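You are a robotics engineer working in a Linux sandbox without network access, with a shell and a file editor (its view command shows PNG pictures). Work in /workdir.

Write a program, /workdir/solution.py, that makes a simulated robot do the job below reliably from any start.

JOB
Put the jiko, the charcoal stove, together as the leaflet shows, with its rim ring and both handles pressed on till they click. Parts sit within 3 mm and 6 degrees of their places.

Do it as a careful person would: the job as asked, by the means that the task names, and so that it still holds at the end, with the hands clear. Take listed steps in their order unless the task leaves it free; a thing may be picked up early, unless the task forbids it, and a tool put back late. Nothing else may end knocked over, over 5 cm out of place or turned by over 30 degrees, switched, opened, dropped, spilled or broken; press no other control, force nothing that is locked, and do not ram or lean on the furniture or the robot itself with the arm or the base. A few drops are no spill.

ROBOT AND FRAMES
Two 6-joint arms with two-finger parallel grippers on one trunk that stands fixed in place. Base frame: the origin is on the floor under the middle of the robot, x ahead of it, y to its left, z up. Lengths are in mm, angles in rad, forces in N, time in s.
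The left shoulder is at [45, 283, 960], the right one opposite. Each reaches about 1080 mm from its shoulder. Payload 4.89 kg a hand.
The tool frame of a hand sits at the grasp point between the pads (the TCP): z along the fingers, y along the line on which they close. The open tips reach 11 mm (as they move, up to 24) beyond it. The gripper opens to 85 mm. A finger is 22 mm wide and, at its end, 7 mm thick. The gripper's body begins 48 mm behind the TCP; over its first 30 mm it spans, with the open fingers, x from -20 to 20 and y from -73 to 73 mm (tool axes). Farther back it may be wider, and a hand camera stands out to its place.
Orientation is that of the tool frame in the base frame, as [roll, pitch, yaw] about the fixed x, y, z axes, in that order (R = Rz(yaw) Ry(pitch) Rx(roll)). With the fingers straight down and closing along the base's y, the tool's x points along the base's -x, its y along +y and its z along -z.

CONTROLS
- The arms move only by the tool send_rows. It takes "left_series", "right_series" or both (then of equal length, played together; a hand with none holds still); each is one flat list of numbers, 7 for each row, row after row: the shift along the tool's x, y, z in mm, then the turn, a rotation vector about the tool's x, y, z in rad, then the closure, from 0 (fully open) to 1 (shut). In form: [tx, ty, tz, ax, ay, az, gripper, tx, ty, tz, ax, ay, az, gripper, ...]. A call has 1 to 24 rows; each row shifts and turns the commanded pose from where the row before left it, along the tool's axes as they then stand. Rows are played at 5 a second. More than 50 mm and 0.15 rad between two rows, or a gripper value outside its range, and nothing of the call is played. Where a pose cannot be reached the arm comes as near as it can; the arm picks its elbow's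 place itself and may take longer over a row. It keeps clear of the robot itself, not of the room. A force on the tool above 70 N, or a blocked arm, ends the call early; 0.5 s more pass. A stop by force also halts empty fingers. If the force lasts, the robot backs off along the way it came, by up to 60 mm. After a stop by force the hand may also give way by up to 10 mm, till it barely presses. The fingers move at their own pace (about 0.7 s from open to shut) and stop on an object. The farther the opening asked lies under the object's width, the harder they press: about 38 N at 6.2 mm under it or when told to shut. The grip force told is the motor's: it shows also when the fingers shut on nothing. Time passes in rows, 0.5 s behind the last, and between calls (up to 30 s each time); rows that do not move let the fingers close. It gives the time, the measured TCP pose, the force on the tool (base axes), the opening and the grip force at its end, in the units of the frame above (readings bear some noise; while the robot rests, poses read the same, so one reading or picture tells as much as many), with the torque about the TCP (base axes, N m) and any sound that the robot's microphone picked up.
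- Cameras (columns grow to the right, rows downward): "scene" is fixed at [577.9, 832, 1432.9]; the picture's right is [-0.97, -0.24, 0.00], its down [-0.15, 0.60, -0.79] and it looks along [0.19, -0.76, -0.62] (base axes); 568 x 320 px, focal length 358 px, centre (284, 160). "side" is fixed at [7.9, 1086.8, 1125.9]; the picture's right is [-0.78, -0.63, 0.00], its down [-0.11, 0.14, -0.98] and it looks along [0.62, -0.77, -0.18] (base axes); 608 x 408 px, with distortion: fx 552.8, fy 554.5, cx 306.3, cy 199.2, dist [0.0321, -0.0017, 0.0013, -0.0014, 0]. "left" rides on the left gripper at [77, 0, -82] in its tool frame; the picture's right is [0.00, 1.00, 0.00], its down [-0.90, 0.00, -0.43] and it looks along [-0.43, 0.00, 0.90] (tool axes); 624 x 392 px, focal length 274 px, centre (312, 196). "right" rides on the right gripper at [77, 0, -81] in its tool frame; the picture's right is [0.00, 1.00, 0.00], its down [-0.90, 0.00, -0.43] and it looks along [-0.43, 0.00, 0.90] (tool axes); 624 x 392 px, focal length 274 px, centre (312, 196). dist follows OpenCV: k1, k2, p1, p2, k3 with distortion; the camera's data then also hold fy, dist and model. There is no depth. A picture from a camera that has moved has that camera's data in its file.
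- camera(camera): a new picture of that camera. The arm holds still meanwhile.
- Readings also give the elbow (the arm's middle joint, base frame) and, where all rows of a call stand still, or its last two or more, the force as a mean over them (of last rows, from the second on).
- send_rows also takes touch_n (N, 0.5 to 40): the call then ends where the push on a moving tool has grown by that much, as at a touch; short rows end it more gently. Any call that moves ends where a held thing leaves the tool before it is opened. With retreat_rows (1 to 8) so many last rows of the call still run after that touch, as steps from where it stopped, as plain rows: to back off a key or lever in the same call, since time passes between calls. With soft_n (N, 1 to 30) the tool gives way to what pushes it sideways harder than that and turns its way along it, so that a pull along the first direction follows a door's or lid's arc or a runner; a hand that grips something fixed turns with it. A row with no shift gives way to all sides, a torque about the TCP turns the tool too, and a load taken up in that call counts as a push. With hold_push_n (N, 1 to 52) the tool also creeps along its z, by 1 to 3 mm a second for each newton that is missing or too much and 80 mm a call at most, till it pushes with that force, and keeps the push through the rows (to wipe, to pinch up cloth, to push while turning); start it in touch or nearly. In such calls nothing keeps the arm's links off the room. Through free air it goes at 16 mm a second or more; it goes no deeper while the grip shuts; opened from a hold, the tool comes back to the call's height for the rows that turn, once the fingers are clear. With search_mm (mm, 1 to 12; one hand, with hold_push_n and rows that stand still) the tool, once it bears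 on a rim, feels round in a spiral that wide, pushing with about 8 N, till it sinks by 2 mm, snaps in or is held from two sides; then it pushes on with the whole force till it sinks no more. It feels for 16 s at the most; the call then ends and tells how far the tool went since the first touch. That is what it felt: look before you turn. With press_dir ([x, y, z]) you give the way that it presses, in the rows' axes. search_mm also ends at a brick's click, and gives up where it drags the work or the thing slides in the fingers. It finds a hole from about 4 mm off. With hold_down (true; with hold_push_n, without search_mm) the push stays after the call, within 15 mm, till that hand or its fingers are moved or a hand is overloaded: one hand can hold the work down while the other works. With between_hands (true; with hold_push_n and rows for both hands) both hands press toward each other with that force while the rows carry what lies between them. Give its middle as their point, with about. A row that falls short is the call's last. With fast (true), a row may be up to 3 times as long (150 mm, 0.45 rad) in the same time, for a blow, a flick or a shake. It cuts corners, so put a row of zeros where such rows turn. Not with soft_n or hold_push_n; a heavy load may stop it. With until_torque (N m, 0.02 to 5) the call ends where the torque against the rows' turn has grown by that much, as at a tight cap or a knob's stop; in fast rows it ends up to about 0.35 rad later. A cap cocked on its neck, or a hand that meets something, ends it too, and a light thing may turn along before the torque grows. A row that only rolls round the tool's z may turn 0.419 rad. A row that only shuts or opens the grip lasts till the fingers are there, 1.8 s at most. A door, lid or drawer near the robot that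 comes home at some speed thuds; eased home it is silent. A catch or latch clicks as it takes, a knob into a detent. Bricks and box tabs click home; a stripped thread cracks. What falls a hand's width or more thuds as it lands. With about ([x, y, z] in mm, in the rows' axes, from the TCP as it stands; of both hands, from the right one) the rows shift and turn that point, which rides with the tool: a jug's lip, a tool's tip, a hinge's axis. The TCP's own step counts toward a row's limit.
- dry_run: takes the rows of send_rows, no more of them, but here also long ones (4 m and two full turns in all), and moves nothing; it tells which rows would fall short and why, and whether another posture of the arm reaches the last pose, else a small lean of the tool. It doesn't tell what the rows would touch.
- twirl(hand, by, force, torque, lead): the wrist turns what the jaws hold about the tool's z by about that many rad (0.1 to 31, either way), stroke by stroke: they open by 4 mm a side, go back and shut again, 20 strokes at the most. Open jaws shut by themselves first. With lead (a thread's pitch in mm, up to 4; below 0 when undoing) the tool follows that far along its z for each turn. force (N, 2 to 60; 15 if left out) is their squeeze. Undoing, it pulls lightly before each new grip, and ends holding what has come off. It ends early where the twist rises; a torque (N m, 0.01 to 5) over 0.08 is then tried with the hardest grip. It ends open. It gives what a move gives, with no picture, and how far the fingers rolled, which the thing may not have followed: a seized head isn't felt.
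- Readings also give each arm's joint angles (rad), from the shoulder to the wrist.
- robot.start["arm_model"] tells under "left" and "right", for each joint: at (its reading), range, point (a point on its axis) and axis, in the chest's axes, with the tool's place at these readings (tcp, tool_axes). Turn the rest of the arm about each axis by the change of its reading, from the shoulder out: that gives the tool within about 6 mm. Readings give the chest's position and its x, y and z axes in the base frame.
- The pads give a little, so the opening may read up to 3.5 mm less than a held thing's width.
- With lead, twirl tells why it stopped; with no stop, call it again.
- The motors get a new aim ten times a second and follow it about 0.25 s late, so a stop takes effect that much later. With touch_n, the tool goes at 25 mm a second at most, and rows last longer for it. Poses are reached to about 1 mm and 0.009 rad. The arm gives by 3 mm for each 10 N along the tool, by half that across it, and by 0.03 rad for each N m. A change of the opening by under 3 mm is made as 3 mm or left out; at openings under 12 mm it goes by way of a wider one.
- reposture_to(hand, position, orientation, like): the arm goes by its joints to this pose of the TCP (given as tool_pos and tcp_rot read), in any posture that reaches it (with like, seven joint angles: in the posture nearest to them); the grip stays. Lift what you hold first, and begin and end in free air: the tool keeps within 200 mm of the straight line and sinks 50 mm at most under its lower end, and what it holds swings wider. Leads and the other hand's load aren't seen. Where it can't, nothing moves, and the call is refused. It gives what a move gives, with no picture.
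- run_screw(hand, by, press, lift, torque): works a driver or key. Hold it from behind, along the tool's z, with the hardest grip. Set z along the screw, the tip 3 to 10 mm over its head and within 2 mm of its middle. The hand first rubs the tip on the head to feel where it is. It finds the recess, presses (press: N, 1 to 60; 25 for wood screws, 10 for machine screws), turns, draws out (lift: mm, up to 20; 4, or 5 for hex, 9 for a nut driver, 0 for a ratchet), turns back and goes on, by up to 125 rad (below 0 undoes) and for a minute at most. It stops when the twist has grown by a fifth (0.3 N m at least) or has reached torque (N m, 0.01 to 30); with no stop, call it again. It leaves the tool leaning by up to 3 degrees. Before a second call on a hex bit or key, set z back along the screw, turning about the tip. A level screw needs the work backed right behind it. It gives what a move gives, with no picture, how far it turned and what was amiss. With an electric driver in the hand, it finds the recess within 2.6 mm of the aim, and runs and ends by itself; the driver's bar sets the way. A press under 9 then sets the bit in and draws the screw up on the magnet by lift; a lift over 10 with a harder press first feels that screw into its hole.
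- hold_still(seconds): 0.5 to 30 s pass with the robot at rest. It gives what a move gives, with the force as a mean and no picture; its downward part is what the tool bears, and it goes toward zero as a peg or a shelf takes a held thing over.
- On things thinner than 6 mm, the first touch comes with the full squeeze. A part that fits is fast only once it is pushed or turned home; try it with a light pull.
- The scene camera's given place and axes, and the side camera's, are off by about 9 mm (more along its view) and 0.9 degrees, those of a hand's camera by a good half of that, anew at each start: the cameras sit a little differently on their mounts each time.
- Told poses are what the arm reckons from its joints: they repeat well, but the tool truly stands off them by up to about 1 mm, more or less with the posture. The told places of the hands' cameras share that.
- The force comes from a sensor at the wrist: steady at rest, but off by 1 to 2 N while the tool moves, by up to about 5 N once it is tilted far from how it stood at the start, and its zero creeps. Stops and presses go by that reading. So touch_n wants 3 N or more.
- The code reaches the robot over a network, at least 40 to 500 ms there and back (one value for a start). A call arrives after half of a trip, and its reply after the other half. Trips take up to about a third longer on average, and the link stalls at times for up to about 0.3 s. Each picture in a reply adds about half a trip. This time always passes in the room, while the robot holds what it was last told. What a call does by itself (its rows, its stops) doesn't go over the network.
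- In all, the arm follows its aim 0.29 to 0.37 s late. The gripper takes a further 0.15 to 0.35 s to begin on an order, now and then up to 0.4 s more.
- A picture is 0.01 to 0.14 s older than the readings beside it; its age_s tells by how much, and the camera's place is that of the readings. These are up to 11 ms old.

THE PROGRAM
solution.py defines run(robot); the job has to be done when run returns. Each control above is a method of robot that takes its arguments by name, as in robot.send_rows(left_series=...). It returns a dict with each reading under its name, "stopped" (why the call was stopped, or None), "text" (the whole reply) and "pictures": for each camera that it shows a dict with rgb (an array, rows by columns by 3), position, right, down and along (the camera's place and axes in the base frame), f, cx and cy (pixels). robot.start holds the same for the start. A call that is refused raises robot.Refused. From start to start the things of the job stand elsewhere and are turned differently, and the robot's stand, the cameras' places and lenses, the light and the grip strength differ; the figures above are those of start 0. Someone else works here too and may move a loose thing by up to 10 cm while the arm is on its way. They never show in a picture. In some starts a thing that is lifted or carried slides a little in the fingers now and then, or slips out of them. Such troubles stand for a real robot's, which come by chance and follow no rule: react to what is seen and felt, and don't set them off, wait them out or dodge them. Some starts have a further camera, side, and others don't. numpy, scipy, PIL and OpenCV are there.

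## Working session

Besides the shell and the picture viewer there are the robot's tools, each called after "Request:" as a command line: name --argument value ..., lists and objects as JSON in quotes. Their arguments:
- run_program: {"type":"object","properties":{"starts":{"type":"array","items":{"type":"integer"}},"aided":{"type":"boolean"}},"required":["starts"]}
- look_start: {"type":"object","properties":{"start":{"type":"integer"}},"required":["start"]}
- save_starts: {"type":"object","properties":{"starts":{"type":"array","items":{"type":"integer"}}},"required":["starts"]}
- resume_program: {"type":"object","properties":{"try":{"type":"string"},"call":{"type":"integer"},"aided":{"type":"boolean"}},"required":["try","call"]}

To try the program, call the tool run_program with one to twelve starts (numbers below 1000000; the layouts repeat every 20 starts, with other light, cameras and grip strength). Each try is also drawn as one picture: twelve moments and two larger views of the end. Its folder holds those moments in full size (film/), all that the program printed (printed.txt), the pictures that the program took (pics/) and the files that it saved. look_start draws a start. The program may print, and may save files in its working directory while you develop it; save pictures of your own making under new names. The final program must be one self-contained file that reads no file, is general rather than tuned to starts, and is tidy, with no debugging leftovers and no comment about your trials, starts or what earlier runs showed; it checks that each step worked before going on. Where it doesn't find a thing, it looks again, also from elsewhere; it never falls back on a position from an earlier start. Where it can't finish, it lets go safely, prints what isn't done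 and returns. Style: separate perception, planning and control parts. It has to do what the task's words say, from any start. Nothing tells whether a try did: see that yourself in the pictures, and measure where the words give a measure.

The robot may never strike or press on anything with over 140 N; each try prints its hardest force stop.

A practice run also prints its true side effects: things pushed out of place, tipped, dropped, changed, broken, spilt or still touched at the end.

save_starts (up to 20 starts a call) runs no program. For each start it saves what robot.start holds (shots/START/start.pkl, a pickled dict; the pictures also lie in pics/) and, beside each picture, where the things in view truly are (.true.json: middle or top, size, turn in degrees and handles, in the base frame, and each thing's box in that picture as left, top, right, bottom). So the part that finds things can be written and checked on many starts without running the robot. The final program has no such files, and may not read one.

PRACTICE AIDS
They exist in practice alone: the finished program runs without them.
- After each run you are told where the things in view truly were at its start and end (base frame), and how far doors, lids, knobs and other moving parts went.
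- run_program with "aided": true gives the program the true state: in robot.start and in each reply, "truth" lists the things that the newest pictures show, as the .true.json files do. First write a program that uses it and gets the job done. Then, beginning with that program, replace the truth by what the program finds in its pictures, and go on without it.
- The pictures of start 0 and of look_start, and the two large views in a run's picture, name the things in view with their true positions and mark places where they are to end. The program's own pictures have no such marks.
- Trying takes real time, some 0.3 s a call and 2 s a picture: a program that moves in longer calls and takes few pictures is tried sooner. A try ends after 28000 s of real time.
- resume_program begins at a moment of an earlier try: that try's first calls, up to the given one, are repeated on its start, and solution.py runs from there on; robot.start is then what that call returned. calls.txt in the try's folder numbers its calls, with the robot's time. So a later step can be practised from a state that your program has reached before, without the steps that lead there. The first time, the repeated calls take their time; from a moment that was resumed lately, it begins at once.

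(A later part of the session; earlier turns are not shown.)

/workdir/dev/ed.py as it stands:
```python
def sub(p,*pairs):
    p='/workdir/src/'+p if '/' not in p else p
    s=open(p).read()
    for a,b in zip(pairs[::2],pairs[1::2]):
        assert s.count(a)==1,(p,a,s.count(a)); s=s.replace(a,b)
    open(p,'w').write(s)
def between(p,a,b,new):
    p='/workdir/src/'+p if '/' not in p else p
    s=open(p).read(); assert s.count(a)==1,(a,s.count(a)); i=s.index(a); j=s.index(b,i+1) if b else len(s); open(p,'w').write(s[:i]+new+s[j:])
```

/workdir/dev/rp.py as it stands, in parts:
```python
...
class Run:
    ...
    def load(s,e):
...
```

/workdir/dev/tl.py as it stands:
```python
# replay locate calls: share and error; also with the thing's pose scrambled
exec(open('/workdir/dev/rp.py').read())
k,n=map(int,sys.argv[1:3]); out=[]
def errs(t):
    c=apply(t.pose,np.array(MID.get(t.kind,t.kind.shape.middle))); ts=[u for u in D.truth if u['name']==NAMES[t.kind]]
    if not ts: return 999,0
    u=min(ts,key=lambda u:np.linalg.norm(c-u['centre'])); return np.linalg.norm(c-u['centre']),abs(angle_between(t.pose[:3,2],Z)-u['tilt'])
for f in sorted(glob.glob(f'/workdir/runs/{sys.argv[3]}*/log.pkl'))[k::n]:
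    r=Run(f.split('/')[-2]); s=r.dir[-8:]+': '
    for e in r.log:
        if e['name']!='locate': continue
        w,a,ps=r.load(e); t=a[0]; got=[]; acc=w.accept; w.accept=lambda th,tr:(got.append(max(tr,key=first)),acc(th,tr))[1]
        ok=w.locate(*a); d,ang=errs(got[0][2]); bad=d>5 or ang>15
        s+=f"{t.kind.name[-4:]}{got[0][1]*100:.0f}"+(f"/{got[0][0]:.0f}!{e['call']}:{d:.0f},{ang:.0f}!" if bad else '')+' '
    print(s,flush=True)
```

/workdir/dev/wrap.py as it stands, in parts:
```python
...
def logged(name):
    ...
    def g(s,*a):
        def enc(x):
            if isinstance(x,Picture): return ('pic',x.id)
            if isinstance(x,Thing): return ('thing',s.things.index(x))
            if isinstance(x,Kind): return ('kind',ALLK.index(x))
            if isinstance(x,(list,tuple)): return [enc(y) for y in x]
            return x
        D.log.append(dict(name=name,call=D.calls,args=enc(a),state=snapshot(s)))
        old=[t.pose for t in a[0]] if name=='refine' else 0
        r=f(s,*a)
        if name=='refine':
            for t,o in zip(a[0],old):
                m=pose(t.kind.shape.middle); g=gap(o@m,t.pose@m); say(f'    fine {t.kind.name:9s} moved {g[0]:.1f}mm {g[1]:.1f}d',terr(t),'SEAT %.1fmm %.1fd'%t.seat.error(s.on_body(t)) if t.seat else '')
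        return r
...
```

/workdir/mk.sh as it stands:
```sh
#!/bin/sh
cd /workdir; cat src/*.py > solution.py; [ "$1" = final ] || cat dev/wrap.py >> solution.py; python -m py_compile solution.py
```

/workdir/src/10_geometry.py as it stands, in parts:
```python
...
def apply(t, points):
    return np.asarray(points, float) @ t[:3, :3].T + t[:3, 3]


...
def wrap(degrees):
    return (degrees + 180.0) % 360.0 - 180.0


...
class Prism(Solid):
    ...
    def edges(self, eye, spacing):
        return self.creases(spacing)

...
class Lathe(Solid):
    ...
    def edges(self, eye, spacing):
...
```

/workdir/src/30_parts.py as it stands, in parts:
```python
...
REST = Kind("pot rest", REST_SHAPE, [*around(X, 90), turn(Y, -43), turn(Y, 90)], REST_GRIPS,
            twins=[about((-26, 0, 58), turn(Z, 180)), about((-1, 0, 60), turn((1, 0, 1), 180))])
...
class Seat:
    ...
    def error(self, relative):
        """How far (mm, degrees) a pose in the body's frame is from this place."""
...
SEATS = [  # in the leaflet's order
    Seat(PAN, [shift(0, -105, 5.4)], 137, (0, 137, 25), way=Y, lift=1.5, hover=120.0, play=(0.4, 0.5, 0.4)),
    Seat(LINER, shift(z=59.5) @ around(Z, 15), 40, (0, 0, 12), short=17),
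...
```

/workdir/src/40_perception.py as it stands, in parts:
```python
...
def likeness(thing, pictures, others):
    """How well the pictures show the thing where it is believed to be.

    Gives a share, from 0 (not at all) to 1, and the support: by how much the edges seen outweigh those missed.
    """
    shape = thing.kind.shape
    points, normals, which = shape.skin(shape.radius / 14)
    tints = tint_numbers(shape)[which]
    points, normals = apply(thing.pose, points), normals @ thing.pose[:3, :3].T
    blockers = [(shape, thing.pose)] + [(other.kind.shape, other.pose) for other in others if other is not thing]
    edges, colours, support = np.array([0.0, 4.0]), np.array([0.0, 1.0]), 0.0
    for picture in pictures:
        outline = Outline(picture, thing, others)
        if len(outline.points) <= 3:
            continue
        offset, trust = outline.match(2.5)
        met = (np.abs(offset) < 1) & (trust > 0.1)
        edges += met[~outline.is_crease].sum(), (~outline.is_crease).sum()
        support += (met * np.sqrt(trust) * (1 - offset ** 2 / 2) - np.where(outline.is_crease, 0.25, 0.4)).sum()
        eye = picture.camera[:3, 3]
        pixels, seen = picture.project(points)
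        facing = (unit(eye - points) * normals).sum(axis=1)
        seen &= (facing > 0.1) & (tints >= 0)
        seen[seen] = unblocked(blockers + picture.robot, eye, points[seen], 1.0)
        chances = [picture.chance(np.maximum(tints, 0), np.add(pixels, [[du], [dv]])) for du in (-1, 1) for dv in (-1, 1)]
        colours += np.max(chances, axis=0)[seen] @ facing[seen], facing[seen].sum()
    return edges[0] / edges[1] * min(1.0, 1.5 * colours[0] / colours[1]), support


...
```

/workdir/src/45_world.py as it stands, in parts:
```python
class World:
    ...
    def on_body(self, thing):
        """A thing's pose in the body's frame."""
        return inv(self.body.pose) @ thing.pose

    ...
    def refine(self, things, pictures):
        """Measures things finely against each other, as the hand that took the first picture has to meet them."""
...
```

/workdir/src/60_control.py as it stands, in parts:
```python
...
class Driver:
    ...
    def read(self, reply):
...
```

```bash
cd /workdir; cat > /tmp/e.py <<'EOF'
exec(open('dev/ed.py').read())
sub('40_perception.py','''    return edges[0] / edges[1] * min(1.0, 1.5 * colours[0] / colours[1]), support
''','''    share = edges[0] / edges[1] * min(1.0, 1.5 * colours[0] / colours[1])
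    return share, min(support, share * support)
''','''and the support: by how much the edges seen outweigh those missed.''','''and the support: by how much the edges seen outweigh those missed,
    weighted with that share.''')
EOF
python /tmp/e.py; (timeout 560 python dev/tl.py 0 2 015 > /tmp/tl0.txt 2>&1 &); timeout 560 python dev/tl.py 1 2 015; sleep 20; cat /tmp/tl0.txt
```

```text
start202:  pan78 iner90 rate95 rate88 ring76 rest94 rest94 rest94 rest91 rest91 rest92 rest93 rest94 rest93 rest94 
start204:  pan93 iner90 rate99 ring84 rest91 rest87 rest86 rest97 ndle95 ndle93 
start206:  pan82 iner90 rate95 rate82 ring81 rest94 rest79 rest95 rest98 rest98 rest98 rest98 rest98 rest97 rest98 rest97 rest98 rest97 ndle85 ndle83 
start208:  pan79  pan91 iner89 rate97 ring86 rest92 rest90 rest85 ndle88 ndle84 
start213:  pan79 iner87 rate95 ring89 rest93 rest93 rest96 ndle83 ndle86 
start200:  pan82 iner86 rate96 ring83 rest90 rest92 rest87 ndle88 ndle90 
start203:  pan85 iner97 rate94 ring73 rest96 rest95 rest97 rest93 rest92 rest96 rest88 rest88 rest90 rest89 rest87 rest89 
start205:  pan81 iner87 rate98 ring88 rest93 rest85 rest92 rest93 ndle90 ndle81 ndle86 ndle86 
start207:  pan90  pan87 iner91 rate96 ring82 rest90 rest94 rest92 rest92 rest95 rest74/42!350:5,1! rest95 rest91 rest96 rest95 ndle90 ndle89 
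start209:  pan92 iner89 rate93 rate95 ring87 ring91 ring89 rest93 rest90 rest93 ndle85 ndle90 
```

```bash
cd /workdir; cat dev/rp.py; cat > dev/se.py <<'EOF'
# replay inspect (track body, track thing, refine): seat error vectors
exec(open('/workdir/dev/rp.py').read())
k,n=map(int,sys.argv[1:3])
for f in sorted(glob.glob(f'/workdir/runs/{sys.argv[3]}*/log.pkl'))[k::n]:
    r=Run(f.split('/')[-2]); out={}
    for e in r.log:
        if e['name']!='refine' or len(e['args'][0])!=2: continue
        si=e['state']['things'][e['args'][0][0][1]][2]
        if si is None: continue
        w,a,ps=r.load(e); t=a[0][0]; w.refine(*a)
        m=t.kind.shape.middle; d=apply(w.on_body(t),m)-apply(t.seat.poses[0],m)
        if t.kind in (REST,): d=d@t.seat.poses[0][:3,:3]
        out.setdefault(t.kind.name,[]).append(f"({d[0]:.1f},{d[1]:.1f},{d[2]:.1f}|{t.seat.error(w.on_body(t))[1]:.1f})")
    for kk,v in out.items(): print(kk,r.dir[-3:],' '.join(v),flush=True)
EOF
(timeout 560 python dev/se.py 0 2 015 > /tmp/se0.txt 2>&1 &); timeout 560 python dev/se.py 1 2 015 > /tmp/se1.txt; sleep 10; cat /tmp/se0.txt /tmp/se1.txt | sort; python dev/fin.py 015
```

```text
# offline replay of logged perception calls
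import sys,time,pickle,glob,json,os
exec(compile(''.join(open(f).read() for f in sorted(glob.glob('/workdir/src/*.py'))),'sol','exec'))
_w=open('/workdir/dev/wrap.py').read(); exec(_w[:_w.index('class Spy')])
_l=open('/workdir/dev/lib.py').read(); exec('from PIL import Image,ImageDraw\n'+_l[_l.index('def overlay'):_l.index('def calibrated')])
class Run:
    def __init__(s,name):
        s.dir=f'/workdir/runs/{name}'; d=pickle.load(open(s.dir+'/log.pkl','rb')); s.pics,s.log=d['pics'],d['log']
        fs=[f for f in sorted(glob.glob(s.dir+'/pics/*.png'),key=lambda f:int(os.path.basename(f).split('_')[0])) if not os.path.basename(f).startswith('000') and ('left' in f or 'right' in f)]
        s.files=fs[len(fs)-s.pics[-1]['n']:] if len(fs)>=s.pics[-1]['n'] else fs
    def picture(s,i,w):
        d=s.pics[i]; keep=[(a.pose,a.width) for a in w.arms]
        for a,(p,wd) in zip(w.arms,d['arms']): a.pose,a.width=p,wd
        p=Picture(dict(d['cam'],rgb=np.array(Image.open(s.files[d['n']-1]).convert('RGB'))),w.arms[d['side']=='right'],w.arms); p.id=i; p.truth=d['truth']
        for a,(q,wd) in zip(w.arms,keep): a.pose,a.width=q,wd
        return p
    def load(s,e):
        w=World([Arm('left'),Arm('right')]); restore(w,copy.deepcopy(e['state'])); ps=[]
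        def dec(x):
            if isinstance(x,tuple): 
                if x[0]=='pic': ps.append(s.picture(x[1],w)); return ps[-1]
                return w.things[x[1]] if x[0]=='thing' else ALLK[x[1]]
            return [dec(y) for y in x] if isinstance(x,list) else x
        a=dec(e['args']); D.truth=list({(t['name'],tuple(t['centre'])):t for p in ps for t in p.truth}.values())
        return w,a,ps
    def at(s,call,name=None,k=0): return [e for e in s.log if e['call']==call and name in(None,e['name'])][k]
    def after(s,e): return s.log[min([i for i,x in enumerate(s.log) if x is e][0]+1,len(s.log)-1)]
def truth_thing(kind,i=0):
    t=[t for t in D.truth if t['name']==NAMES[kind]][i]
    return Thing(kind,shift(*t['centre'])@turn(Z,t['yaw'])@shift(*-np.array(MID.get(kind,kind.shape.middle))))
def raw(p,c,size,S=2,gamma=.75): return overlay(p,[],S,(c,size),gamma)
ash pan 200 (-0.5,-1.1,-0.0|0.5) (-0.8,-0.5,-0.2|0.5)
ash pan 202 (-0.0,-0.3,0.6|0.1)
ash pan 203 (-0.2,-2.0,-0.4|0.3)
ash pan 204 (-0.5,0.3,0.2|0.4) (-1.0,-1.1,-0.9|0.6)
ash pan 205 (-0.4,-0.2,0.4|0.3) (-0.9,-0.5,0.3|0.3)
ash pan 206 (0.6,0.2,0.2|0.4) (0.5,-0.8,-0.1|0.5)
ash pan 207 (0.2,-0.4,0.1|0.4) (0.6,-0.7,0.3|0.4)
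ash pan 208 (1.1,-0.8,0.3|0.5) (1.1,-1.1,0.4|0.3)
ash pan 209 (0.7,0.2,0.7|0.4) (0.7,-0.5,0.2|0.5)
ash pan 213 (-0.8,-0.0,0.1|0.2) (-0.8,-0.1,-0.1|0.3)
clay liner 200 (-0.9,-0.8,0.4|0.0)
clay liner 202 (-0.1,-0.6,0.7|0.1)
clay liner 203 (0.1,0.5,0.1|0.2)
clay liner 204 (0.2,-0.5,0.4|0.1)
clay liner 205 (-0.9,1.0,0.6|0.1)
clay liner 206 (-0.0,0.3,0.2|0.1)
clay liner 207 (-0.7,0.5,0.1|0.1)
clay liner 208 (-0.3,1.2,0.3|0.1)
clay liner 209 (-0.3,1.5,0.6|0.1)
clay liner 213 (-0.2,1.1,0.2|0.2)
grate 200 (0.0,0.4,0.6|2.3)
grate 202 (0.8,1.8,-0.5|0.7) (-2.0,4.0,1.1|4.1) (-0.7,1.5,-1.1|1.6)
grate 203 (-2.0,0.8,-0.2|1.5)
grate 204 (-0.3,1.1,-0.7|1.4)
grate 205 (1.1,1.6,0.5|1.9)
grate 206 (2.4,0.4,-2.0|2.5) (2.3,-3.1,0.9|4.5) (-1.5,0.1,-2.4|0.9)
grate 207 (-1.1,0.5,-1.6|0.9)
grate 208 (0.7,1.1,-1.7|0.3) (0.1,-3.4,-0.2|2.7)
grate 209 (-0.6,0.3,0.6|0.9)
grate 213 (-1.4,1.5,-1.9|2.0) (-0.9,-0.5,-0.0|0.2)
handle 200 (-0.4,-0.1,0.2|0.4) (-0.3,0.3,0.5|0.9)
handle 204 (-0.2,0.5,-0.5|0.9) (-0.0,0.1,-0.0|0.7)
handle 205 (0.1,-0.0,0.1|1.9) (0.3,-0.3,0.2|0.2)
handle 206 (0.1,0.6,0.3|0.3) (0.3,0.2,0.4|1.3)
handle 207 (-0.8,-0.2,-1.0|1.4) (-0.5,0.0,-0.0|0.7)
handle 208 (0.1,-0.4,0.4|1.8) (0.1,0.1,0.2|0.1)
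handle 209 (-0.3,-0.1,-0.5|0.1) (0.4,0.8,0.1|1.5)
handle 213 (-0.1,-0.4,-1.0|0.8) (-0.4,-0.2,1.0|1.3)
pot rest 200 (0.3,0.5,0.7|2.3) (0.8,0.6,0.9|2.2) (-0.4,-0.6,0.8|0.4) (-0.1,0.6,0.7|2.4) (0.8,0.9,0.9|2.0) (-0.4,-0.7,0.5|0.9)
pot rest 203 (-0.3,0.5,-1.0|1.1) (0.0,-0.1,1.0|2.7)
pot rest 204 (0.7,0.9,0.5|0.2) (0.1,-0.7,0.8|0.5) (0.4,-1.1,-1.3|2.7) (0.2,0.1,0.3|0.3) (0.7,0.0,0.1|0.4) (0.8,-0.7,0.4|1.5)
pot rest 205 (1.1,0.8,1.5|3.2) (-0.1,-0.5,0.9|1.0) (0.2,0.4,0.3|0.5) (0.7,1.1,1.3|2.2) (0.4,-0.5,0.7|0.6) (0.2,0.1,0.8|0.5)
pot rest 206 (-0.1,0.0,-0.4|1.1) (-0.6,-0.2,0.4|1.4) (0.9,0.1,1.1|2.5) (-0.3,0.3,0.4|0.2) (-0.1,0.2,0.5|0.5) (0.7,-0.4,0.7|1.6)
pot rest 207 (-0.1,0.6,0.1|1.6) (0.2,-0.1,-2.4|0.4) (-0.0,0.2,-4.5|1.4) (0.7,0.6,0.2|2.0) (-0.6,-0.6,-0.3|1.2) (-0.0,0.1,-2.8|1.1) (0.0,-0.2,-0.5|2.4) (0.8,0.5,-1.8|2.2) (0.2,-0.4,1.0|0.7)
pot rest 208 (0.8,0.5,0.6|3.0) (-0.6,-0.1,0.3|0.6) (-0.1,-0.5,0.2|0.9) (0.5,0.7,1.0|2.4) (0.1,0.1,0.6|0.3) (0.2,-0.8,0.8|1.0)
pot rest 209 (0.4,0.1,0.5|0.9) (0.1,0.7,0.9|2.9) (-0.2,0.1,1.4|0.6) (0.6,-0.1,1.0|1.6) (1.0,0.9,0.9|1.9) (-0.6,0.2,0.5|0.6)
pot rest 213 (0.3,0.7,0.0|1.2) (-0.6,-0.6,0.7|0.6) (-0.5,0.1,0.9|0.5) (0.6,0.3,0.5|0.6) (-0.0,0.2,0.7|1.9) (-0.4,0.2,0.4|0.4)
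rim ring 200 (0.0,0.0,1.6|0.2) (-0.5,-0.1,0.6|0.2)
rim ring 202 (-0.5,0.1,1.8|0.2) (-0.1,0.0,0.9|0.2)
rim ring 203 (-0.5,-0.1,1.3|0.2) (0.0,-0.1,0.0|0.0)
rim ring 204 (-0.6,-0.1,1.6|0.3) (-0.3,0.3,0.4|0.2)
rim ring 205 (0.1,-0.4,1.9|0.1) (-0.2,-0.2,0.7|0.1)
rim ring 206 (-0.1,0.1,1.4|0.2) (-0.6,0.2,0.2|0.1)
rim ring 207 (-0.5,-0.2,1.3|0.1) (-0.6,-0.1,0.6|0.1)
rim ring 208 (-0.4,-0.2,1.7|0.3) (-0.0,-0.1,0.7|0.1)
rim ring 209 (-0.4,0.3,1.9|0.1) (-0.1,-0.1,0.6|0.1)
rim ring 213 (-0.7,0.1,1.9|0.4) (-0.2,-0.3,0.7|0.2)
015_start200   pan(-0.0,0.4,0|0) line(0.1,-0.0,0|0) grat(-2.0,0.9,0|0) ring(0.1,-0.0,0|0) rest(0.2,0.7,0|0) rest(0.4,-1.8,0|1) rest(-1.4,-0.1,0|0) hand(-0.1,1.2,0|0) hand(0.3,-1.3,0|0)
015_start202   pan(-0.0,0.9,0|0) line(0.1,-0.5,0|0) grat(-0.9,-1.6,0|0) ring(0.1,0.5,0|0) rest(-307.0,-91.7,-81|3)!! rest(-221.0,-95.2,-81|3)!! rest(-133.9,-98.7,-81|3)!! hand(363.6,-94.0,-90|82)!! hand(375.1,-11.8,-92|71)!!
015_start203   pan(-0.0,1.0,0|0) line(0.0,0.5,0|0) grat(1.0,0.5,0|0) ring(0.0,0.5,0|0) rest(44.4,-72.0,-117|90)!! rest(-0.4,-1.0,0|2) rest(0.0,0.5,0|0) hand(332.8,-154.5,-88|81)!! hand(462.8,-127.5,-97|81)!!
015_start204   pan(-1.0,1.5,0|0) line(-0.0,-0.0,0|0) grat(-1.0,3.0,0|0)!! ring(-0.0,-0.0,0|0) rest(8.4,-6.5,0|0)!! rest(-1.4,0.5,0|0) rest(1.0,-0.0,0|0) hand(0.2,1.0,0|0) hand(-0.2,-1.0,0|0)
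015_start205   pan(-1.1,1.3,0|0) line(-0.9,0.9,0|0) grat(0.2,-0.0,0|0) ring(0.2,-0.0,0|0) rest(-0.1,-0.8,0|0) rest(-1.1,0.5,0|0) rest(-0.3,1.0,0|2) hand(0.1,1.2,0|0) hand(0.2,-0.3,0|0)
015_start206   pan(0.0,1.4,0|0) line(-0.0,1.0,0|0) grat(-0.0,1.0,0|0) ring(-0.1,-0.0,0|0) rest(0.6,-0.9,0|2) rest(-0.2,0.7,0|0) rest(0.4,-0.0,0|0) hand(-0.2,-0.3,0|0) hand(0.1,1.2,0|0)
015_start207   pan(-0.0,0.9,0|0) line(-1.0,1.4,0|0) grat(0.1,-0.5,0|0) ring(0.1,0.5,0|0) rest(-0.4,-0.5,0|0) rest(0.2,0.2,0|0) rest(-0.6,-1.4,0|2) hand(0.3,-0.8,0|0) hand(-0.1,0.7,0|0)
015_start208   pan(1.0,0.5,0|0) line(-0.0,1.0,0|0) grat(-0.0,-2.0,0|0) ring(-0.0,-0.0,0|0) rest(0.4,-0.5,0|0) rest(0.6,0.5,0|0) rest(-1.0,1.0,0|2) hand(-0.2,-0.0,0|0) hand(0.2,-0.0,0|0)
015_start209   pan(0.0,0.9,0|0) line(-1.0,1.5,0|0) grat(-1.1,-0.5,0|0) ring(-0.1,0.5,0|0) rest(-0.4,-0.3,0|0) rest(-0.2,-0.8,0|2) rest(0.4,0.5,0|1) hand(0.1,0.7,0|0) hand(-0.3,-0.8,0|0)
015_start213   pan(-0.0,1.4,0|0) line(0.0,2.0,0|0) grat(-0.9,-0.1,0|0) ring(0.1,-0.0,0|0) rest(0.2,0.7,0|0) rest(0.4,0.2,0|0) rest(-0.4,1.0,0|0) hand(-0.1,0.2,0|0) hand(0.2,0.7,0|0)
```

```bash
cd /workdir; sed -i 's/Seat(PAN, \[shift(0, -105, 5.4)\]/Seat(PAN, [shift(0, -105.5, 5.4)]/' src/30_parts.py; python - <<'EOF'
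exec(open('dev/ed.py').read())
sub('dev/wrap.py',"""'SEAT %.1fmm %.1fd'%t.seat.error(s.on_body(t)) if t.seat else '')""","""'SEAT %.1fmm %.1fd '%t.seat.error(s.on_body(t))+str(apply(s.on_body(t),t.kind.shape.middle)-apply(t.seat.poses[0],t.kind.shape.middle)) if t.seat else '')""")
EOF
./mk.sh; cat dev/kin.py; (timeout 560 python dev/kin.py 0 2 4 > /tmp/k0.txt 2>&1 &); timeout 560 python dev/kin.py 1 3 5 2>&1 | tail -40; sleep 15; tail -40 /tmp/k0.txt
```

```text
# kinematic stand-in with perfect perception: exercises planners and job logic
import sys,time,pickle,glob,json
src=''.join(open(f).read() for f in sorted(glob.glob('/workdir/src/*.py')))
exec(compile(src,'sol','exec'))
np.set_printoptions(precision=1,suppress=True,linewidth=200)
sys.path.insert(0,'/workdir/dev'); from lay import truth
KINDS={'jiko body':BODY,'ash pan':PAN,'clay liner':LINER,'iron grate':GRATE,'rim ring':RING,'pot rest':REST,'wooden handle':HANDLE,'liner board':BOARDS[0],'rim board':BOARDS[1]}
MID={'jiko body':(0,6.9,59),'ash pan':(0,51.5,19),'wooden handle':(0,0,-21)}
def mid(n): return np.array(MID.get(n,KINDS[n].shape.middle))
def things(n):
    out=[]
    for t in truth(n):
        if t['name'] in KINDS:
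            R=turn(Z,t['yaw'])
            if t['name']=='wooden handle': R=R@turn(Y,t['tilt'])
            th=Thing(KINDS[t['name']],shift(*t['centre'])@R@shift(*-mid(t['name'])))
            if th.kind is HANDLE: th.pose=shift(z=max(0,740-th.points(999)[:,2].min()))@th.pose
            out.append(th)
    return out
class Fake:
    class Refused(Exception): pass
    def __init__(s,n):
        s.start=pickle.load(open(f'/workdir/shots/{n}/start.pkl','rb')); s.st=dict(s.start); s.t=0; s.calls=0; s.pics=0; s.cl={'left':0,'right':0}; s.want={}
    def camera(s,camera): s.pics+=1; return dict(pictures=s.start['pictures'])
    def send_rows(s,**k):
        s.calls+=1; s.st=dict(s.st); s.st['heard']=[]
        for h in('left','right'):
            if h+'_series' in k:
                p=np.array(s.st[h+'_tool_pos']); R=Rotation.from_euler('xyz',s.st[h+'_tcp_rot']); rows=np.reshape(k[h+'_series'],(-1,7)); assert len(rows)<=24
                for r in rows:
                    assert np.linalg.norm(r[:3])<=50 and np.linalg.norm(r[3:6])<=.15,r
                    p=p+R.apply(r[:3]); R=R*Rotation.from_rotvec(r[3:6])
                s.st[h+'_tool_pos']=p; s.st[h+'_tcp_rot']=R.as_euler('xyz'); s.st[h+'_width']=85.3*(1-rows[-1,6]) if rows[-1,6]<1 else s.want.get(h,0)
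        s.t+=len(rows)*.2+.8
        return s.st
def timed(name):
    f=globals()[name]
    def g(*a,**k):
        t=time.process_time(); r=f(*a,**k); t=time.process_time()-t; CPU[name]=CPU.get(name,0)+t
        if r is None and name not in('plan_stand','plan_meeting','plan_handover'): print('      ',name,'-> None',f'{t:.1f}s')
        return r
    globals()[name]=g
CPU={}
for nm in 'plan_route plan_view plan_pick plan_seating plan_hands plan_stand plan_carry plan_handover plan_exit'.split(): timed(nm)
def desc(arm,T): q=arm.angles(T)[0]; return f"{arm.side[0]} {T[:3,3]} lean {angle_between(T[:3,2],-Z):.0f} slack {arm.slack(T)[0]:.2f}"
class KJob(Job):
    def picture(s,arm):
        s.driver.robot.pics+=1
        class P: camera=arm.pose@arm.mount
        return P
    def close_in(s,thing,hands,earlier=()):
        for a,g in hands.items():
            s.driver.robot.want[a.side]=g.width
            if V: print(f'   grip {thing.kind.name:10s} w{g.width:.0f} pt {g.point} ',desc(a,thing.pose@g.tool))
        Job.close_in(s,thing,hands,earlier)
    def insert(s,f):
        arm,seat,place=f.arm,f.seat,f.place
        T=s.world.body.pose@seat.before(seat.short)@place@arm.grip.tool
        if V: print(f'   seat {seat.kind.name:10s}',desc(arm,T),'room',Obstacles(s.world,arm,partner=()).clearance(T))
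        Job.insert(s,f)
    def watch(s,h,seat,poses,pics=()):
        Job.watch(s,h,seat,poses,pics); o=s.world.other(h); c=o.pose@o.mount; tip=apply(s.world.body.pose@seat.before(seat.entry)@seat.poses[0],seat.tip); a=unit(tip-c[:3,3]); b=unit(tip-(h.pose@h.mount)[:3,3])
        if V: print(f'        watch d {np.linalg.norm(tip-c[:3,3]):.0f} off-axis {angle_between(a,c[:3,2]):.0f} elev {90-angle_between(a,-Z):.0f} between {angle_between(a,b):.0f}')
    def attempt(s,step,*a):
        try: return step(*a)
        except Setback as e: print('   SETBACK',e); return e
World.track=World.locate=lambda s,t,p:True
World.refine=lambda *a:None
Driver.press=lambda s,a,w,m:setattr(s,'clicked',True)
V=int(os.environ.get('V',0)) if (os:=__import__('os')) else 0
def setup(n,edit=None):
    def rs(s,p):
        s.things=things(n); s.body=next(t for t in s.things if t.kind is BODY); s.table=740.; s.far=max(1000,s.body.pose[0,3]+120)
        e=580 if min(t.pose[0,3] for t in s.things if t.kind in BOARDS)<800 else 632
        s.top=Prism([rectangle(e,1300,-660,660)],-1,0); s.move(s.body,s.body.pose)
        if edit: edit(s)
    World.read_scene=rs
if __name__=='__main__':
  for n in map(int,sys.argv[1:]):
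    if not any(t.kind in BOARDS for t in things(n)): continue
    print('layout',n); setup(n); CPU.clear(); f=Fake(n); j=KJob(f); j.run(); b=j.world.body.pose
    print(f'   t {f.t:.0f} calls {f.calls} pics {f.pics} body {b[:2,3]} {bearing(b[:3,0]):.0f} cpu',{k[5:]:round(v) for k,v in CPU.items()})
layout 1
Traceback (most recent call last):
  File "/workdir/dev/kin.py", line 81, in <module>
    print('layout',n); setup(n); CPU.clear(); f=Fake(n); j=KJob(f); j.run(); b=j.world.body.pose
                                                                    ~~~~~^^
  File "sol", line 2287, in run
  File "/workdir/dev/kin.py", line 65, in attempt
    try: return step(*a)
                ~~~~^^^^
  File "sol", line 2229, in fill
  File "sol", line 2059, in pick
  File "sol", line 2007, in fetch
  File "sol", line 1280, in look_for
  File "sol", line 1022, in __init__
AttributeError: type object 'P' has no attribute 'cover'
layout 0
Traceback (most recent call last):
  File "/workdir/dev/kin.py", line 81, in <module>
    print('layout',n); setup(n); CPU.clear(); f=Fake(n); j=KJob(f); j.run(); b=j.world.body.pose
                                                                    ~~~~~^^
  File "sol", line 2287, in run
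  File "/workdir/dev/kin.py", line 65, in attempt
    try: return step(*a)
                ~~~~^^^^
  File "sol", line 2229, in fill
  File "sol", line 2059, in pick
  File "sol", line 2007, in fetch
  File "sol", line 1280, in look_for
  File "sol", line 1022, in __init__
AttributeError: type object 'P' has no attribute 'cover'
```

```bash
cd /workdir; sed -i 's/^World.refine=lambda \*a:None/World.refine=World.look_for=lambda *a:None/' dev/kin.py; (timeout 560 python dev/kin.py 0 2 4 6 8 10 > /tmp/k0.txt 2>&1 &); timeout 560 python dev/kin.py 1 3 5 7 9 11 2>&1 | tail -40; sleep 15; tail -40 /tmp/k0.txt
```

```text
layout 1
       plan_seating -> None 0.0s
   t 654 calls 221 pics 131 body [769.2  44.8] -97 cpu {'route': 2, 'stand': 0, 'view': 14, 'pick': 6, 'exit': 0, 'seating': 0, 'hands': 3, 'handover': 1}
layout 3
       plan_seating -> None 0.0s
   t 649 calls 229 pics 135 body [795. -20.] -90 cpu {'route': 2, 'stand': 0, 'hands': 3, 'carry': 0, 'view': 14, 'pick': 4, 'exit': 0, 'seating': 0, 'handover': 0}
layout 5
       plan_seating -> None 0.0s
   t 643 calls 228 pics 135 body [847.  40.] -90 cpu {'route': 2, 'stand': 0, 'hands': 1, 'carry': 0, 'view': 14, 'pick': 4, 'exit': 0, 'seating': 0, 'handover': 0}
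layout 9
       plan_seating -> None 0.0s
   t 653 calls 233 pics 135 body [795. 100.] -90 cpu {'route': 2, 'stand': 0, 'hands': 2, 'carry': 0, 'view': 14, 'pick': 6, 'exit': 0, 'seating': 0, 'handover': 0}
layout 11
       plan_seating -> None 0.0s
   t 671 calls 235 pics 135 body [795.  -0.] -90 cpu {'route': 2, 'stand': 0, 'hands': 3, 'carry': 0, 'view': 14, 'pick': 6, 'exit': 0, 'seating': 0, 'handover': 1}
layout 0
       plan_seating -> None 0.0s
       plan_route -> None 0.8s
   t 653 calls 229 pics 135 body [847.  40.] -90 cpu {'route': 3, 'stand': 0, 'hands': 1, 'carry': 0, 'view': 14, 'pick': 4, 'exit': 0, 'seating': 0, 'handover': 0}
layout 2
       plan_seating -> None 0.0s
   t 617 calls 222 pics 135 body [847.  -0.] -90 cpu {'route': 1, 'stand': 0, 'hands': 1, 'carry': 0, 'view': 13, 'pick': 4, 'exit': 0, 'seating': 0, 'handover': 0}
layout 4
       plan_seating -> None 0.0s
   t 637 calls 225 pics 135 body [795.  -0.] -90 cpu {'route': 2, 'stand': 0, 'hands': 3, 'carry': 0, 'view': 14, 'pick': 5, 'exit': 0, 'seating': 0, 'handover': 0}
layout 6
       plan_seating -> None 0.0s
   t 638 calls 226 pics 135 body [847.  40.] -90 cpu {'route': 2, 'stand': 0, 'hands': 1, 'carry': 0, 'view': 13, 'pick': 5, 'exit': 0, 'seating': 0, 'handover': 0}
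layout 8
       plan_seating -> None 0.0s
   t 671 calls 235 pics 135 body [847.   0.] -90 cpu {'route': 1, 'stand': 0, 'hands': 1, 'carry': 0, 'view': 13, 'pick': 4, 'exit': 0, 'seating': 0, 'handover': 1}
layout 10
       plan_route -> None 1.7s
       plan_seating -> None 0.0s
   t 620 calls 222 pics 135 body [795.  40.] -90 cpu {'route': 4, 'stand': 0, 'hands': 3, 'carry': 0, 'view': 17, 'pick': 6, 'exit': 0, 'seating': 0, 'handover': 0}
```

Request:
run_program --starts '[222,223,224,227,230,231,232,234,235,236,237,238]' --aided true

```text
start 222: the program ran to its end; ended at 1002 s after 476 calls; force stops 0; side effects: none; picture: runs/016_start222/film.png
truly, at the start (base frame, mm): jiko body middle [910.0, -50.0, 799.0], turned -87.0 degrees; ash pan middle [878.0, -478.0, 768.0], turned -91.0 degrees; clay liner middle [880.0, -335.0, 786.0], turned -90.0 degrees; iron grate middle [686.0, -274.0, 764.0], turned 169.0 degrees; pot rest middle [719.0, 344.0, 781.0], turned -93.0 degrees; pot rest middle [714.0, 257.0, 781.0], turned -93.0 degrees; pot rest middle [709.0, 171.0, 781.0], turned -93.0 degrees; rim ring middle [875.0, 325.0, 763.0], turned 24.0 degrees; wooden handle middle [744.0, -529.0, 754.0], turned 131.0 degrees; wooden handle middle [826.0, -542.0, 752.0], turned 92.0 degrees; rim board middle [834.0, 253.0, 756.0], turned -93.0 degrees
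truly, at the end (base frame, mm): jiko body middle [856.0, -39.0, 799.0], turned -91.0 degrees; ash pan middle [797.0, -38.0, 765.0], turned -91.0 degrees; clay liner middle [851.0, -39.0, 837.0], turned -53.0 degrees; iron grate middle [850.0, -40.0, 827.0], turned -155.0 degrees; pot rest middle [934.0, -41.0, 861.0], turned -1.0 degrees; pot rest middle [806.0, -112.0, 861.0], turned -121.0 degrees; pot rest middle [808.0, 35.0, 861.0], turned 119.0 degrees; rim ring middle [849.0, -39.0, 864.0], turned -4.0 degrees; wooden handle middle [851.0, 89.0, 844.0], turned 89.0 degrees; wooden handle middle [848.0, -167.0, 844.0], turned 89.0 degrees; liner board middle [830.0, -380.0, 756.0], turned -90.0 degrees
170 the rim ring left the left hand
240 a finger met something on its way to the pot rest
251 a finger met something on its way to the pot rest
366 no grip reaches the handle

start 223: the program ran to its end; ended at 1006 s after 444 calls; force stops 0; side effects: none; picture: runs/016_start223/film.png
truly, at the start (base frame, mm): jiko body middle [875.0, -73.0, 799.0], turned -90.0 degrees; ash pan middle [845.0, -528.0, 767.0], turned 70.0 degrees; clay liner middle [850.0, -349.0, 786.0], turned 94.0 degrees; iron grate middle [680.0, -305.0, 764.0], turned -90.0 degrees; pot rest middle [644.0, 344.0, 781.0], turned -84.0 degrees; pot rest middle [653.0, 258.0, 781.0], turned -84.0 degrees; pot rest middle [663.0, 171.0, 781.0], turned -84.0 degrees; rim ring middle [821.0, 297.0, 763.0], turned 44.0 degrees; wooden handle middle [645.0, -441.0, 756.0], turned 148.0 degrees; wooden handle middle [672.0, -571.0, 747.0], turned 4.0 degrees; liner board middle [780.0, -380.0, 756.0], turned -90.0 degrees; rim board middle [772.0, 275.0, 756.0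], turned -84.0 degrees
truly, at the end (base frame, mm): jiko body middle [802.0, -20.0, 799.0], turned -90.0 degrees; ash pan middle [742.0, -20.0, 765.0], turned -91.0 degrees; clay liner middle [795.0, -20.0, 837.0], turned 126.0 degrees; iron grate middle [796.0, -21.0, 827.0], turned -74.0 degrees; pot rest middle [752.0, -93.0, 861.0], turned -120.0 degrees; pot rest middle [754.0, 55.0, 861.0], turned 120.0 degrees; pot rest middle [880.0, -20.0, 861.0], turned -1.0 degrees; rim ring middle [795.0, -20.0, 864.0], turned 18.0 degrees; wooden handle middle [794.0, -148.0, 844.0], turned 90.0 degrees; wooden handle middle [796.0, 108.0, 844.0], turned -90.0 degrees; liner board middle [780.0, -380.0, 756.0], turned -90.0 degrees

start 224: the program ran to its end; ended at 969 s after 458 calls; force stops 0; side effects: none; picture: runs/016_start224/film.png
truly, at the start (base frame, mm): jiko body middle [862.0, -25.0, 799.0], turned -90.0 degrees; ash pan middle [828.0, -430.0, 768.0], turned -90.0 degrees; clay liner middle [830.0, -285.0, 786.0], turned -90.0 degrees; iron grate middle [651.0, -172.0, 762.0], turned -144.0 degrees; pot rest middle [667.0, 380.0, 781.0], turned -94.0 degrees; pot rest middle [661.0, 293.0, 781.0], turned -94.0 degrees; pot rest middle [655.0, 206.0, 781.0], turned -94.0 degrees; rim ring middle [828.0, 235.0, 763.0], turned -5.0 degrees; wooden handle middle [804.0, -522.0, 747.0], turned 150.0 degrees; wooden handle middle [657.0, -370.0, 780.0], turned -168.0 degrees; liner board middle [780.0, -330.0, 756.0], turned -90.0 degrees; rim board middle [781.0, 288.0, 756.0], turned -94.0 degrees
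truly, at the end (base frame, mm): jiko body middle [805.0, 0.0, 799.0], turned -91.0 degrees; ash pan middle [746.0, 0.0, 765.0], turned -91.0 degrees; clay liner middle [799.0, 1.0, 837.0], turned -66.0 degrees; iron grate middle [800.0, -1.0, 827.0], turned -136.0 degrees; pot rest middle [755.0, -73.0, 861.0], turned -121.0 degrees; pot rest middle [757.0, 74.0, 861.0], turned 119.0 degrees; pot rest middle [883.0, -1.0, 861.0], turned 0.0 degrees; rim ring middle [799.0, 0.0, 864.0], turned -5.0 degrees; wooden handle middle [800.0, 128.0, 844.0], turned -91.0 degrees; wooden handle middle [797.0, -128.0, 844.0], turned -91.0 degrees; liner board middle [780.0, -330.0, 756.0], turned -90.0 degrees
62 the ash pan has shifted
283 the pot rest has shifted

start 227: the program ran to its end; ended at 968 s after 477 calls; force stops 0; side effects: none; picture: runs/016_start227/film.png
truly, at the start (base frame, mm): jiko body middle [930.0, -110.0, 799.0], turned -93.0 degrees; ash pan middle [887.0, -601.0, 765.0], turned -18.0 degrees; clay liner middle [891.0, -386.0, 786.0], turned -91.0 degrees; iron grate middle [719.0, -276.0, 763.0], turned -155.0 degrees; pot rest middle [720.0, 274.0, 781.0], turned -91.0 degrees; pot rest middle [718.0, 187.0, 781.0], turned -91.0 degrees; pot rest middle [715.0, 100.0, 781.0], turned -91.0 degrees; rim ring middle [905.0, 198.0, 763.0], turned -79.0 degrees; wooden handle middle [688.0, -580.0, 752.0], turned -74.0 degrees; wooden handle middle [758.0, -480.0, 756.0], turned 168.0 degrees; liner board middle [840.0, -430.0, 756.0], turned -91.0 degrees
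truly, at the end (base frame, mm): jiko body middle [853.0, -98.0, 799.0], turned -90.0 degrees; ash pan middle [794.0, -97.0, 765.0], turned -91.0 degrees; clay liner middle [847.0, -98.0, 837.0], turned -59.0 degrees; iron grate middle [847.0, -99.0, 827.0], turned -146.0 degrees; pot rest middle [802.0, -171.0, 861.0], turned -119.0 degrees; pot rest middle [805.0, -24.0, 861.0], turned 120.0 degrees; pot rest middle [931.0, -98.0, 861.0], turned -1.0 degrees; rim ring middle [846.0, -98.0, 864.0], turned -106.0 degrees; wooden handle middle [847.0, 30.0, 844.0], turned -90.0 degrees; wooden handle middle [845.0, -226.0, 844.0], turned 89.0 degrees; liner board middle [840.0, -430.0, 756.0], turned -91.0 degrees

start 230: the program ran to its end; ended at 1019 s after 485 calls; force stops 0; side effects: none; picture: runs/016_start230/film.png
truly, at the start (base frame, mm): jiko body middle [865.0, 28.0, 799.0], turned -86.0 degrees; ash pan middle [805.0, -474.0, 764.0], turned -16.0 degrees; clay liner middle [858.0, -242.0, 786.0], turned -7.0 degrees; iron grate middle [646.0, -177.0, 764.0], turned 7.0 degrees; pot rest middle [647.0, 436.0, 781.0], turned -87.0 degrees; pot rest middle [652.0, 349.0, 781.0], turned -87.0 degrees; pot rest middle [657.0, 262.0, 781.0], turned -87.0 degrees; rim ring middle [837.0, 396.0, 763.0], turned -14.0 degrees; wooden handle middle [671.0, -356.0, 770.0], turned -90.0 degrees; wooden handle middle [628.0, -444.0, 751.0], turned 103.0 degrees; liner board middle [780.0, -280.0, 756.0], turned -90.0 degrees; rim board middle [772.0, 359.0, 756.0], turned -87.0 degrees
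truly, at the end (base frame, mm): jiko body middle [805.0, 40.0, 799.0], turned -89.0 degrees; ash pan middle [745.0, 38.0, 765.0], turned -89.0 degrees; clay liner middle [800.0, 39.0, 837.0], turned 31.0 degrees; iron grate middle [799.0, 38.0, 827.0], turned 23.0 degrees; pot rest middle [757.0, -35.0, 861.0], turned -120.0 degrees; pot rest middle [755.0, 113.0, 861.0], turned 121.0 degrees; pot rest middle [884.0, 40.0, 861.0], turned 1.0 degrees; rim ring middle [798.0, 40.0, 864.0], turned -42.0 degrees; wooden handle middle [800.0, -88.0, 844.0], turned -90.0 degrees; wooden handle middle [797.0, 168.0, 844.0], turned 91.0 degrees; rim board middle [772.0, 359.0, 756.0], turned -87.0 degrees
78 the ash pan has shifted in the hand
158 the grate left the left hand

start 231: the program ran to its end; ended at 1002 s after 469 calls; force stops 0; side effects: none; picture: runs/016_start231/film.png
truly, at the start (base frame, mm): jiko body middle [825.0, 10.0, 799.0], turned -2.0 degrees; ash pan middle [828.0, -430.0, 768.0], turned -90.0 degrees; clay liner middle [830.0, -285.0, 786.0], turned -90.0 degrees; iron grate middle [680.0, -255.0, 764.0], turned -90.0 degrees; pot rest middle [676.0, 384.0, 781.0], turned -89.0 degrees; pot rest middle [677.0, 297.0, 781.0], turned -89.0 degrees; pot rest middle [678.0, 210.0, 781.0], turned -89.0 degrees; rim ring middle [845.0, 324.0, 763.0], turned -171.0 degrees; wooden handle middle [649.0, -377.0, 756.0], turned 137.0 degrees; wooden handle middle [703.0, -473.0, 754.0], turned -155.0 degrees; liner board middle [780.0, -330.0, 756.0], turned -90.0 degrees; rim board middle [797.0, 302.0, 756.0], turned -89.0 degrees
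truly, at the end (base frame, mm): jiko body middle [802.0, -1.0, 799.0], turned -89.0 degrees; ash pan middle [743.0, -3.0, 765.0], turned -89.0 degrees; clay liner middle [796.0, -1.0, 837.0], turned -53.0 degrees; iron grate middle [797.0, -1.0, 827.0], turned -76.0 degrees; pot rest middle [755.0, -75.0, 861.0], turned -118.0 degrees; pot rest middle [752.0, 72.0, 861.0], turned 121.0 degrees; pot rest middle [881.0, 1.0, 861.0], turned 1.0 degrees; rim ring middle [796.0, -1.0, 864.0], turned -168.0 degrees; wooden handle middle [799.0, -129.0, 844.0], turned 91.0 degrees; wooden handle middle [793.0, 127.0, 844.0], turned 91.0 degrees; liner board middle [780.0, -330.0, 756.0], turned -90.0 degrees
354 the handle left the right hand

start 232: the program ran to its end; ended at 1020 s after 475 calls; force stops 0; side effects: none; picture: runs/016_start232/film.png
truly, at the start (base frame, mm): jiko body middle [866.0, -88.0, 799.0], turned -91.0 degrees; ash pan middle [814.0, -578.0, 764.0], turned -31.0 degrees; clay liner middle [818.0, -345.0, 786.0], turned -92.0 degrees; iron grate middle [632.0, -298.0, 764.0], turned 79.0 degrees; pot rest middle [678.0, 298.0, 781.0], turned -91.0 degrees; pot rest middle [676.0, 211.0, 781.0], turned -91.0 degrees; pot rest middle [674.0, 124.0, 781.0], turned -91.0 degrees; rim ring middle [806.0, 173.0, 763.0], turned 175.0 degrees; wooden handle middle [657.0, -519.0, 754.0], turned 88.0 degrees; wooden handle middle [726.0, -480.0, 756.0], turned 74.0 degrees; liner board middle [766.0, -388.0, 756.0], turned -92.0 degrees; rim board middle [796.0, 212.0, 756.0], turned -91.0 degrees
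truly, at the end (base frame, mm): jiko body middle [805.0, -60.0, 799.0], turned -90.0 degrees; ash pan middle [746.0, -59.0, 765.0], turned -90.0 degrees; clay liner middle [800.0, -60.0, 837.0], turned -61.0 degrees; iron grate middle [798.0, -60.0, 827.0], turned 97.0 degrees; pot rest middle [755.0, -134.0, 861.0], turned -121.0 degrees; pot rest middle [756.0, 14.0, 861.0], turned 119.0 degrees; pot rest middle [884.0, -60.0, 861.0], turned 0.0 degrees; rim ring middle [799.0, -60.0, 864.0], turned 165.0 degrees; wooden handle middle [798.0, -188.0, 844.0], turned -90.0 degrees; wooden handle middle [800.0, 68.0, 844.0], turned -91.0 degrees; liner board middle [766.0, -388.0, 756.0], turned -92.0 degrees
339 no grip reaches the handle

start 234: the program ran to its end; ended at 1069 s after 458 calls; force stops 0; side effects: none; picture: runs/016_start234/film.png
truly, at the start (base frame, mm): jiko body middle [827.0, 30.0, 799.0], turned 98.0 degrees; ash pan middle [853.0, -461.0, 765.0], turned -179.0 degrees; clay liner middle [880.0, -235.0, 786.0], turned -90.0 degrees; iron grate middle [730.0, -205.0, 764.0], turned -90.0 degrees; pot rest middle [724.0, 444.0, 781.0], turned -93.0 degrees; pot rest middle [719.0, 357.0, 781.0], turned -93.0 degrees; pot rest middle [714.0, 270.0, 781.0], turned -93.0 degrees; rim ring middle [866.0, 403.0, 763.0], turned 0.0 degrees; wooden handle middle [744.0, -475.0, 747.0], turned 56.0 degrees; wooden handle middle [706.0, -300.0, 780.0], turned 90.0 degrees; liner board middle [830.0, -280.0, 756.0], turned -90.0 degrees; rim board middle [839.0, 353.0, 756.0], turned -93.0 degrees
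truly, at the end (base frame, mm): jiko body middle [855.0, 38.0, 799.0], turned -91.0 degrees; ash pan middle [796.0, 39.0, 765.0], turned -91.0 degrees; clay liner middle [848.0, 38.0, 837.0], turned -54.0 degrees; iron grate middle [847.0, 38.0, 827.0], turned -71.0 degrees; pot rest middle [804.0, -34.0, 861.0], turned -122.0 degrees; pot rest middle [808.0, 113.0, 861.0], turned 119.0 degrees; pot rest middle [933.0, 36.0, 861.0], turned -2.0 degrees; rim ring middle [848.0, 38.0, 864.0], turned -22.0 degrees; wooden handle middle [851.0, 166.0, 844.0], turned -91.0 degrees; wooden handle middle [845.0, -90.0, 844.0], turned 89.0 degrees; rim board middle [839.0, 353.0, 756.0], turned -93.0 degrees

start 235: the program ran to its end; ended at 909 s after 448 calls; force stops 0; side effects: none; picture: runs/016_start235/film.png
truly, at the start (base frame, mm): jiko body middle [800.0, -14.0, 799.0], turned -18.0 degrees; ash pan middle [712.0, -508.0, 765.0], turned -170.0 degrees; clay liner middle [858.0, -285.0, 786.0], turned 170.0 degrees; iron grate middle [638.0, -254.0, 764.0], turned -139.0 degrees; pot rest middle [673.0, 386.0, 781.0], turned -94.0 degrees; pot rest middle [668.0, 299.0, 781.0], turned -94.0 degrees; pot rest middle [662.0, 213.0, 781.0], turned -94.0 degrees; rim ring middle [834.0, 360.0, 763.0], turned 161.0 degrees; wooden handle middle [675.0, -360.0, 782.0], turned -90.0 degrees; wooden handle middle [794.0, -519.0, 747.0], turned -20.0 degrees; liner board middle [780.0, -330.0, 756.0], turned -90.0 degrees
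truly, at the end (base frame, mm): jiko body middle [805.0, -2.0, 799.0], turned -88.0 degrees; ash pan middle [745.0, -3.0, 765.0], turned -89.0 degrees; clay liner middle [798.0, -2.0, 837.0], turned -164.0 degrees; iron grate middle [798.0, -1.0, 827.0], turned -124.0 degrees; pot rest middle [758.0, -76.0, 861.0], turned -118.0 degrees; pot rest middle [754.0, 70.0, 861.0], turned 122.0 degrees; pot rest middle [884.0, 1.0, 861.0], turned 1.0 degrees; rim ring middle [798.0, -2.0, 864.0], turned 143.0 degrees; wooden handle middle [802.0, -130.0, 844.0], turned -88.0 degrees; wooden handle middle [794.0, -519.0, 747.0], turned -20.0 degrees; liner board middle [780.0, -330.0, 756.0], turned -90.0 degrees
410 no grip reaches the handle
414 no grip reaches the handle
418 no grip reaches the handle
422 no grip reaches the handle
426 no grip reaches the handle
430 no grip reaches the handle
434 no grip reaches the handle
438 no grip reaches the handle
442 no grip reaches the handle
446 no grip reaches the handle
Not done: fitting the left handle, the last look. Last setback: no grip reaches the handle.

start 236: the program ran to its end; ended at 921 s after 446 calls; force stops 0; side effects: none; picture: runs/016_start236/film.png
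truly, at the start (base frame, mm): jiko body middle [925.0, 30.0, 799.0], turned -90.0 degrees; ash pan middle [860.0, -367.0, 768.0], turned -87.0 degrees; clay liner middle [873.0, -219.0, 786.0], turned -87.0 degrees; iron grate middle [679.0, -167.0, 764.0], turned -155.0 degrees; pot rest middle [698.0, 417.0, 781.0], turned -85.0 degrees; pot rest middle [705.0, 330.0, 781.0], turned -85.0 degrees; pot rest middle [713.0, 243.0, 781.0], turned -85.0 degrees; rim ring middle [866.0, 321.0, 763.0], turned -148.0 degrees; wooden handle middle [896.0, -473.0, 747.0], turned 32.0 degrees; wooden handle middle [714.0, -402.0, 756.0], turned 27.0 degrees; rim board middle [825.0, 344.0, 756.0], turned -85.0 degrees
truly, at the end (base frame, mm): jiko body middle [852.0, 60.0, 799.0], turned -90.0 degrees; ash pan middle [793.0, 60.0, 765.0], turned -90.0 degrees; clay liner middle [846.0, 60.0, 837.0], turned -57.0 degrees; iron grate middle [847.0, 59.0, 827.0], turned -140.0 degrees; pot rest middle [804.0, -14.0, 861.0], turned -121.0 degrees; pot rest middle [804.0, 134.0, 861.0], turned 120.0 degrees; pot rest middle [931.0, 59.0, 861.0], turned 0.0 degrees; rim ring middle [846.0, 60.0, 864.0], turned -169.0 degrees; wooden handle middle [846.0, 188.0, 844.0], turned 90.0 degrees; wooden handle middle [845.0, -68.0, 844.0], turned -90.0 degrees; rim board middle [825.0, 344.0, 756.0], turned -85.0 degrees

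start 237: the program ran to its end; ended at 943 s after 460 calls; force stops 0; side effects: none; picture: runs/016_start237/film.png
truly, at the start (base frame, mm): jiko body middle [879.0, -103.0, 799.0], turned -90.0 degrees; ash pan middle [830.0, -545.0, 768.0], turned -91.0 degrees; clay liner middle [860.0, -392.0, 786.0], turned 82.0 degrees; iron grate middle [667.0, -272.0, 761.0], turned -158.0 degrees; pot rest middle [648.0, 281.0, 781.0], turned -90.0 degrees; pot rest middle [648.0, 194.0, 781.0], turned -90.0 degrees; pot rest middle [647.0, 107.0, 781.0], turned -90.0 degrees; rim ring middle [807.0, 230.0, 763.0], turned 33.0 degrees; wooden handle middle [630.0, -489.0, 755.0], turned -7.0 degrees; wooden handle middle [664.0, -591.0, 752.0], turned 81.0 degrees; liner board middle [784.0, -444.0, 756.0], turned -91.0 degrees; rim board middle [768.0, 197.0, 756.0], turned -90.0 degrees
truly, at the end (base frame, mm): jiko body middle [805.0, -100.0, 799.0], turned -91.0 degrees; ash pan middle [745.0, -98.0, 765.0], turned -91.0 degrees; clay liner middle [798.0, -100.0, 837.0], turned 114.0 degrees; iron grate middle [797.0, -100.0, 827.0], turned -145.0 degrees; pot rest middle [754.0, -172.0, 861.0], turned -120.0 degrees; pot rest middle [757.0, -25.0, 861.0], turned 119.0 degrees; pot rest middle [883.0, -100.0, 861.0], turned -1.0 degrees; rim ring middle [798.0, -100.0, 864.0], turned -13.0 degrees; wooden handle middle [796.0, -228.0, 844.0], turned -91.0 degrees; wooden handle middle [800.0, 28.0, 844.0], turned 89.0 degrees; liner board middle [784.0, -444.0, 756.0], turned -91.0 degrees

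start 238: the program ran to its end; ended at 926 s after 437 calls; force stops 0; side effects: none; picture: runs/016_start238/film.png
truly, at the start (base frame, mm): jiko body middle [802.0, -23.0, 799.0], turned -18.0 degrees; ash pan middle [820.0, -481.0, 767.0], turned -161.0 degrees; clay liner middle [832.0, -288.0, 786.0], turned -88.0 degrees; iron grate middle [681.0, -263.0, 764.0], turned -88.0 degrees; pot rest middle [677.0, 386.0, 781.0], turned -93.0 degrees; pot rest middle [673.0, 299.0, 781.0], turned -93.0 degrees; pot rest middle [668.0, 212.0, 781.0], turned -93.0 degrees; rim ring middle [831.0, 323.0, 763.0], turned -14.0 degrees; wooden handle middle [657.0, -510.0, 747.0], turned -108.0 degrees; wooden handle middle [647.0, -416.0, 756.0], turned 81.0 degrees; liner board middle [783.0, -335.0, 756.0], turned -88.0 degrees
truly, at the end (base frame, mm): jiko body middle [802.0, -3.0, 799.0], turned -89.0 degrees; ash pan middle [743.0, -5.0, 765.0], turned -89.0 degrees; clay liner middle [797.0, -2.0, 837.0], turned -53.0 degrees; iron grate middle [796.0, -3.0, 827.0], turned -63.0 degrees; pot rest middle [754.0, -77.0, 861.0], turned -119.0 degrees; pot rest middle [752.0, 70.0, 861.0], turned 121.0 degrees; pot rest middle [881.0, -2.0, 861.0], turned 1.0 degrees; rim ring middle [796.0, -3.0, 864.0], turned -18.0 degrees; wooden handle middle [793.0, 125.0, 844.0], turned 91.0 degrees; wooden handle middle [798.0, -131.0, 844.0], turned 91.0 degrees; liner board middle [783.0, -335.0, 756.0], turned -88.0 degrees
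```

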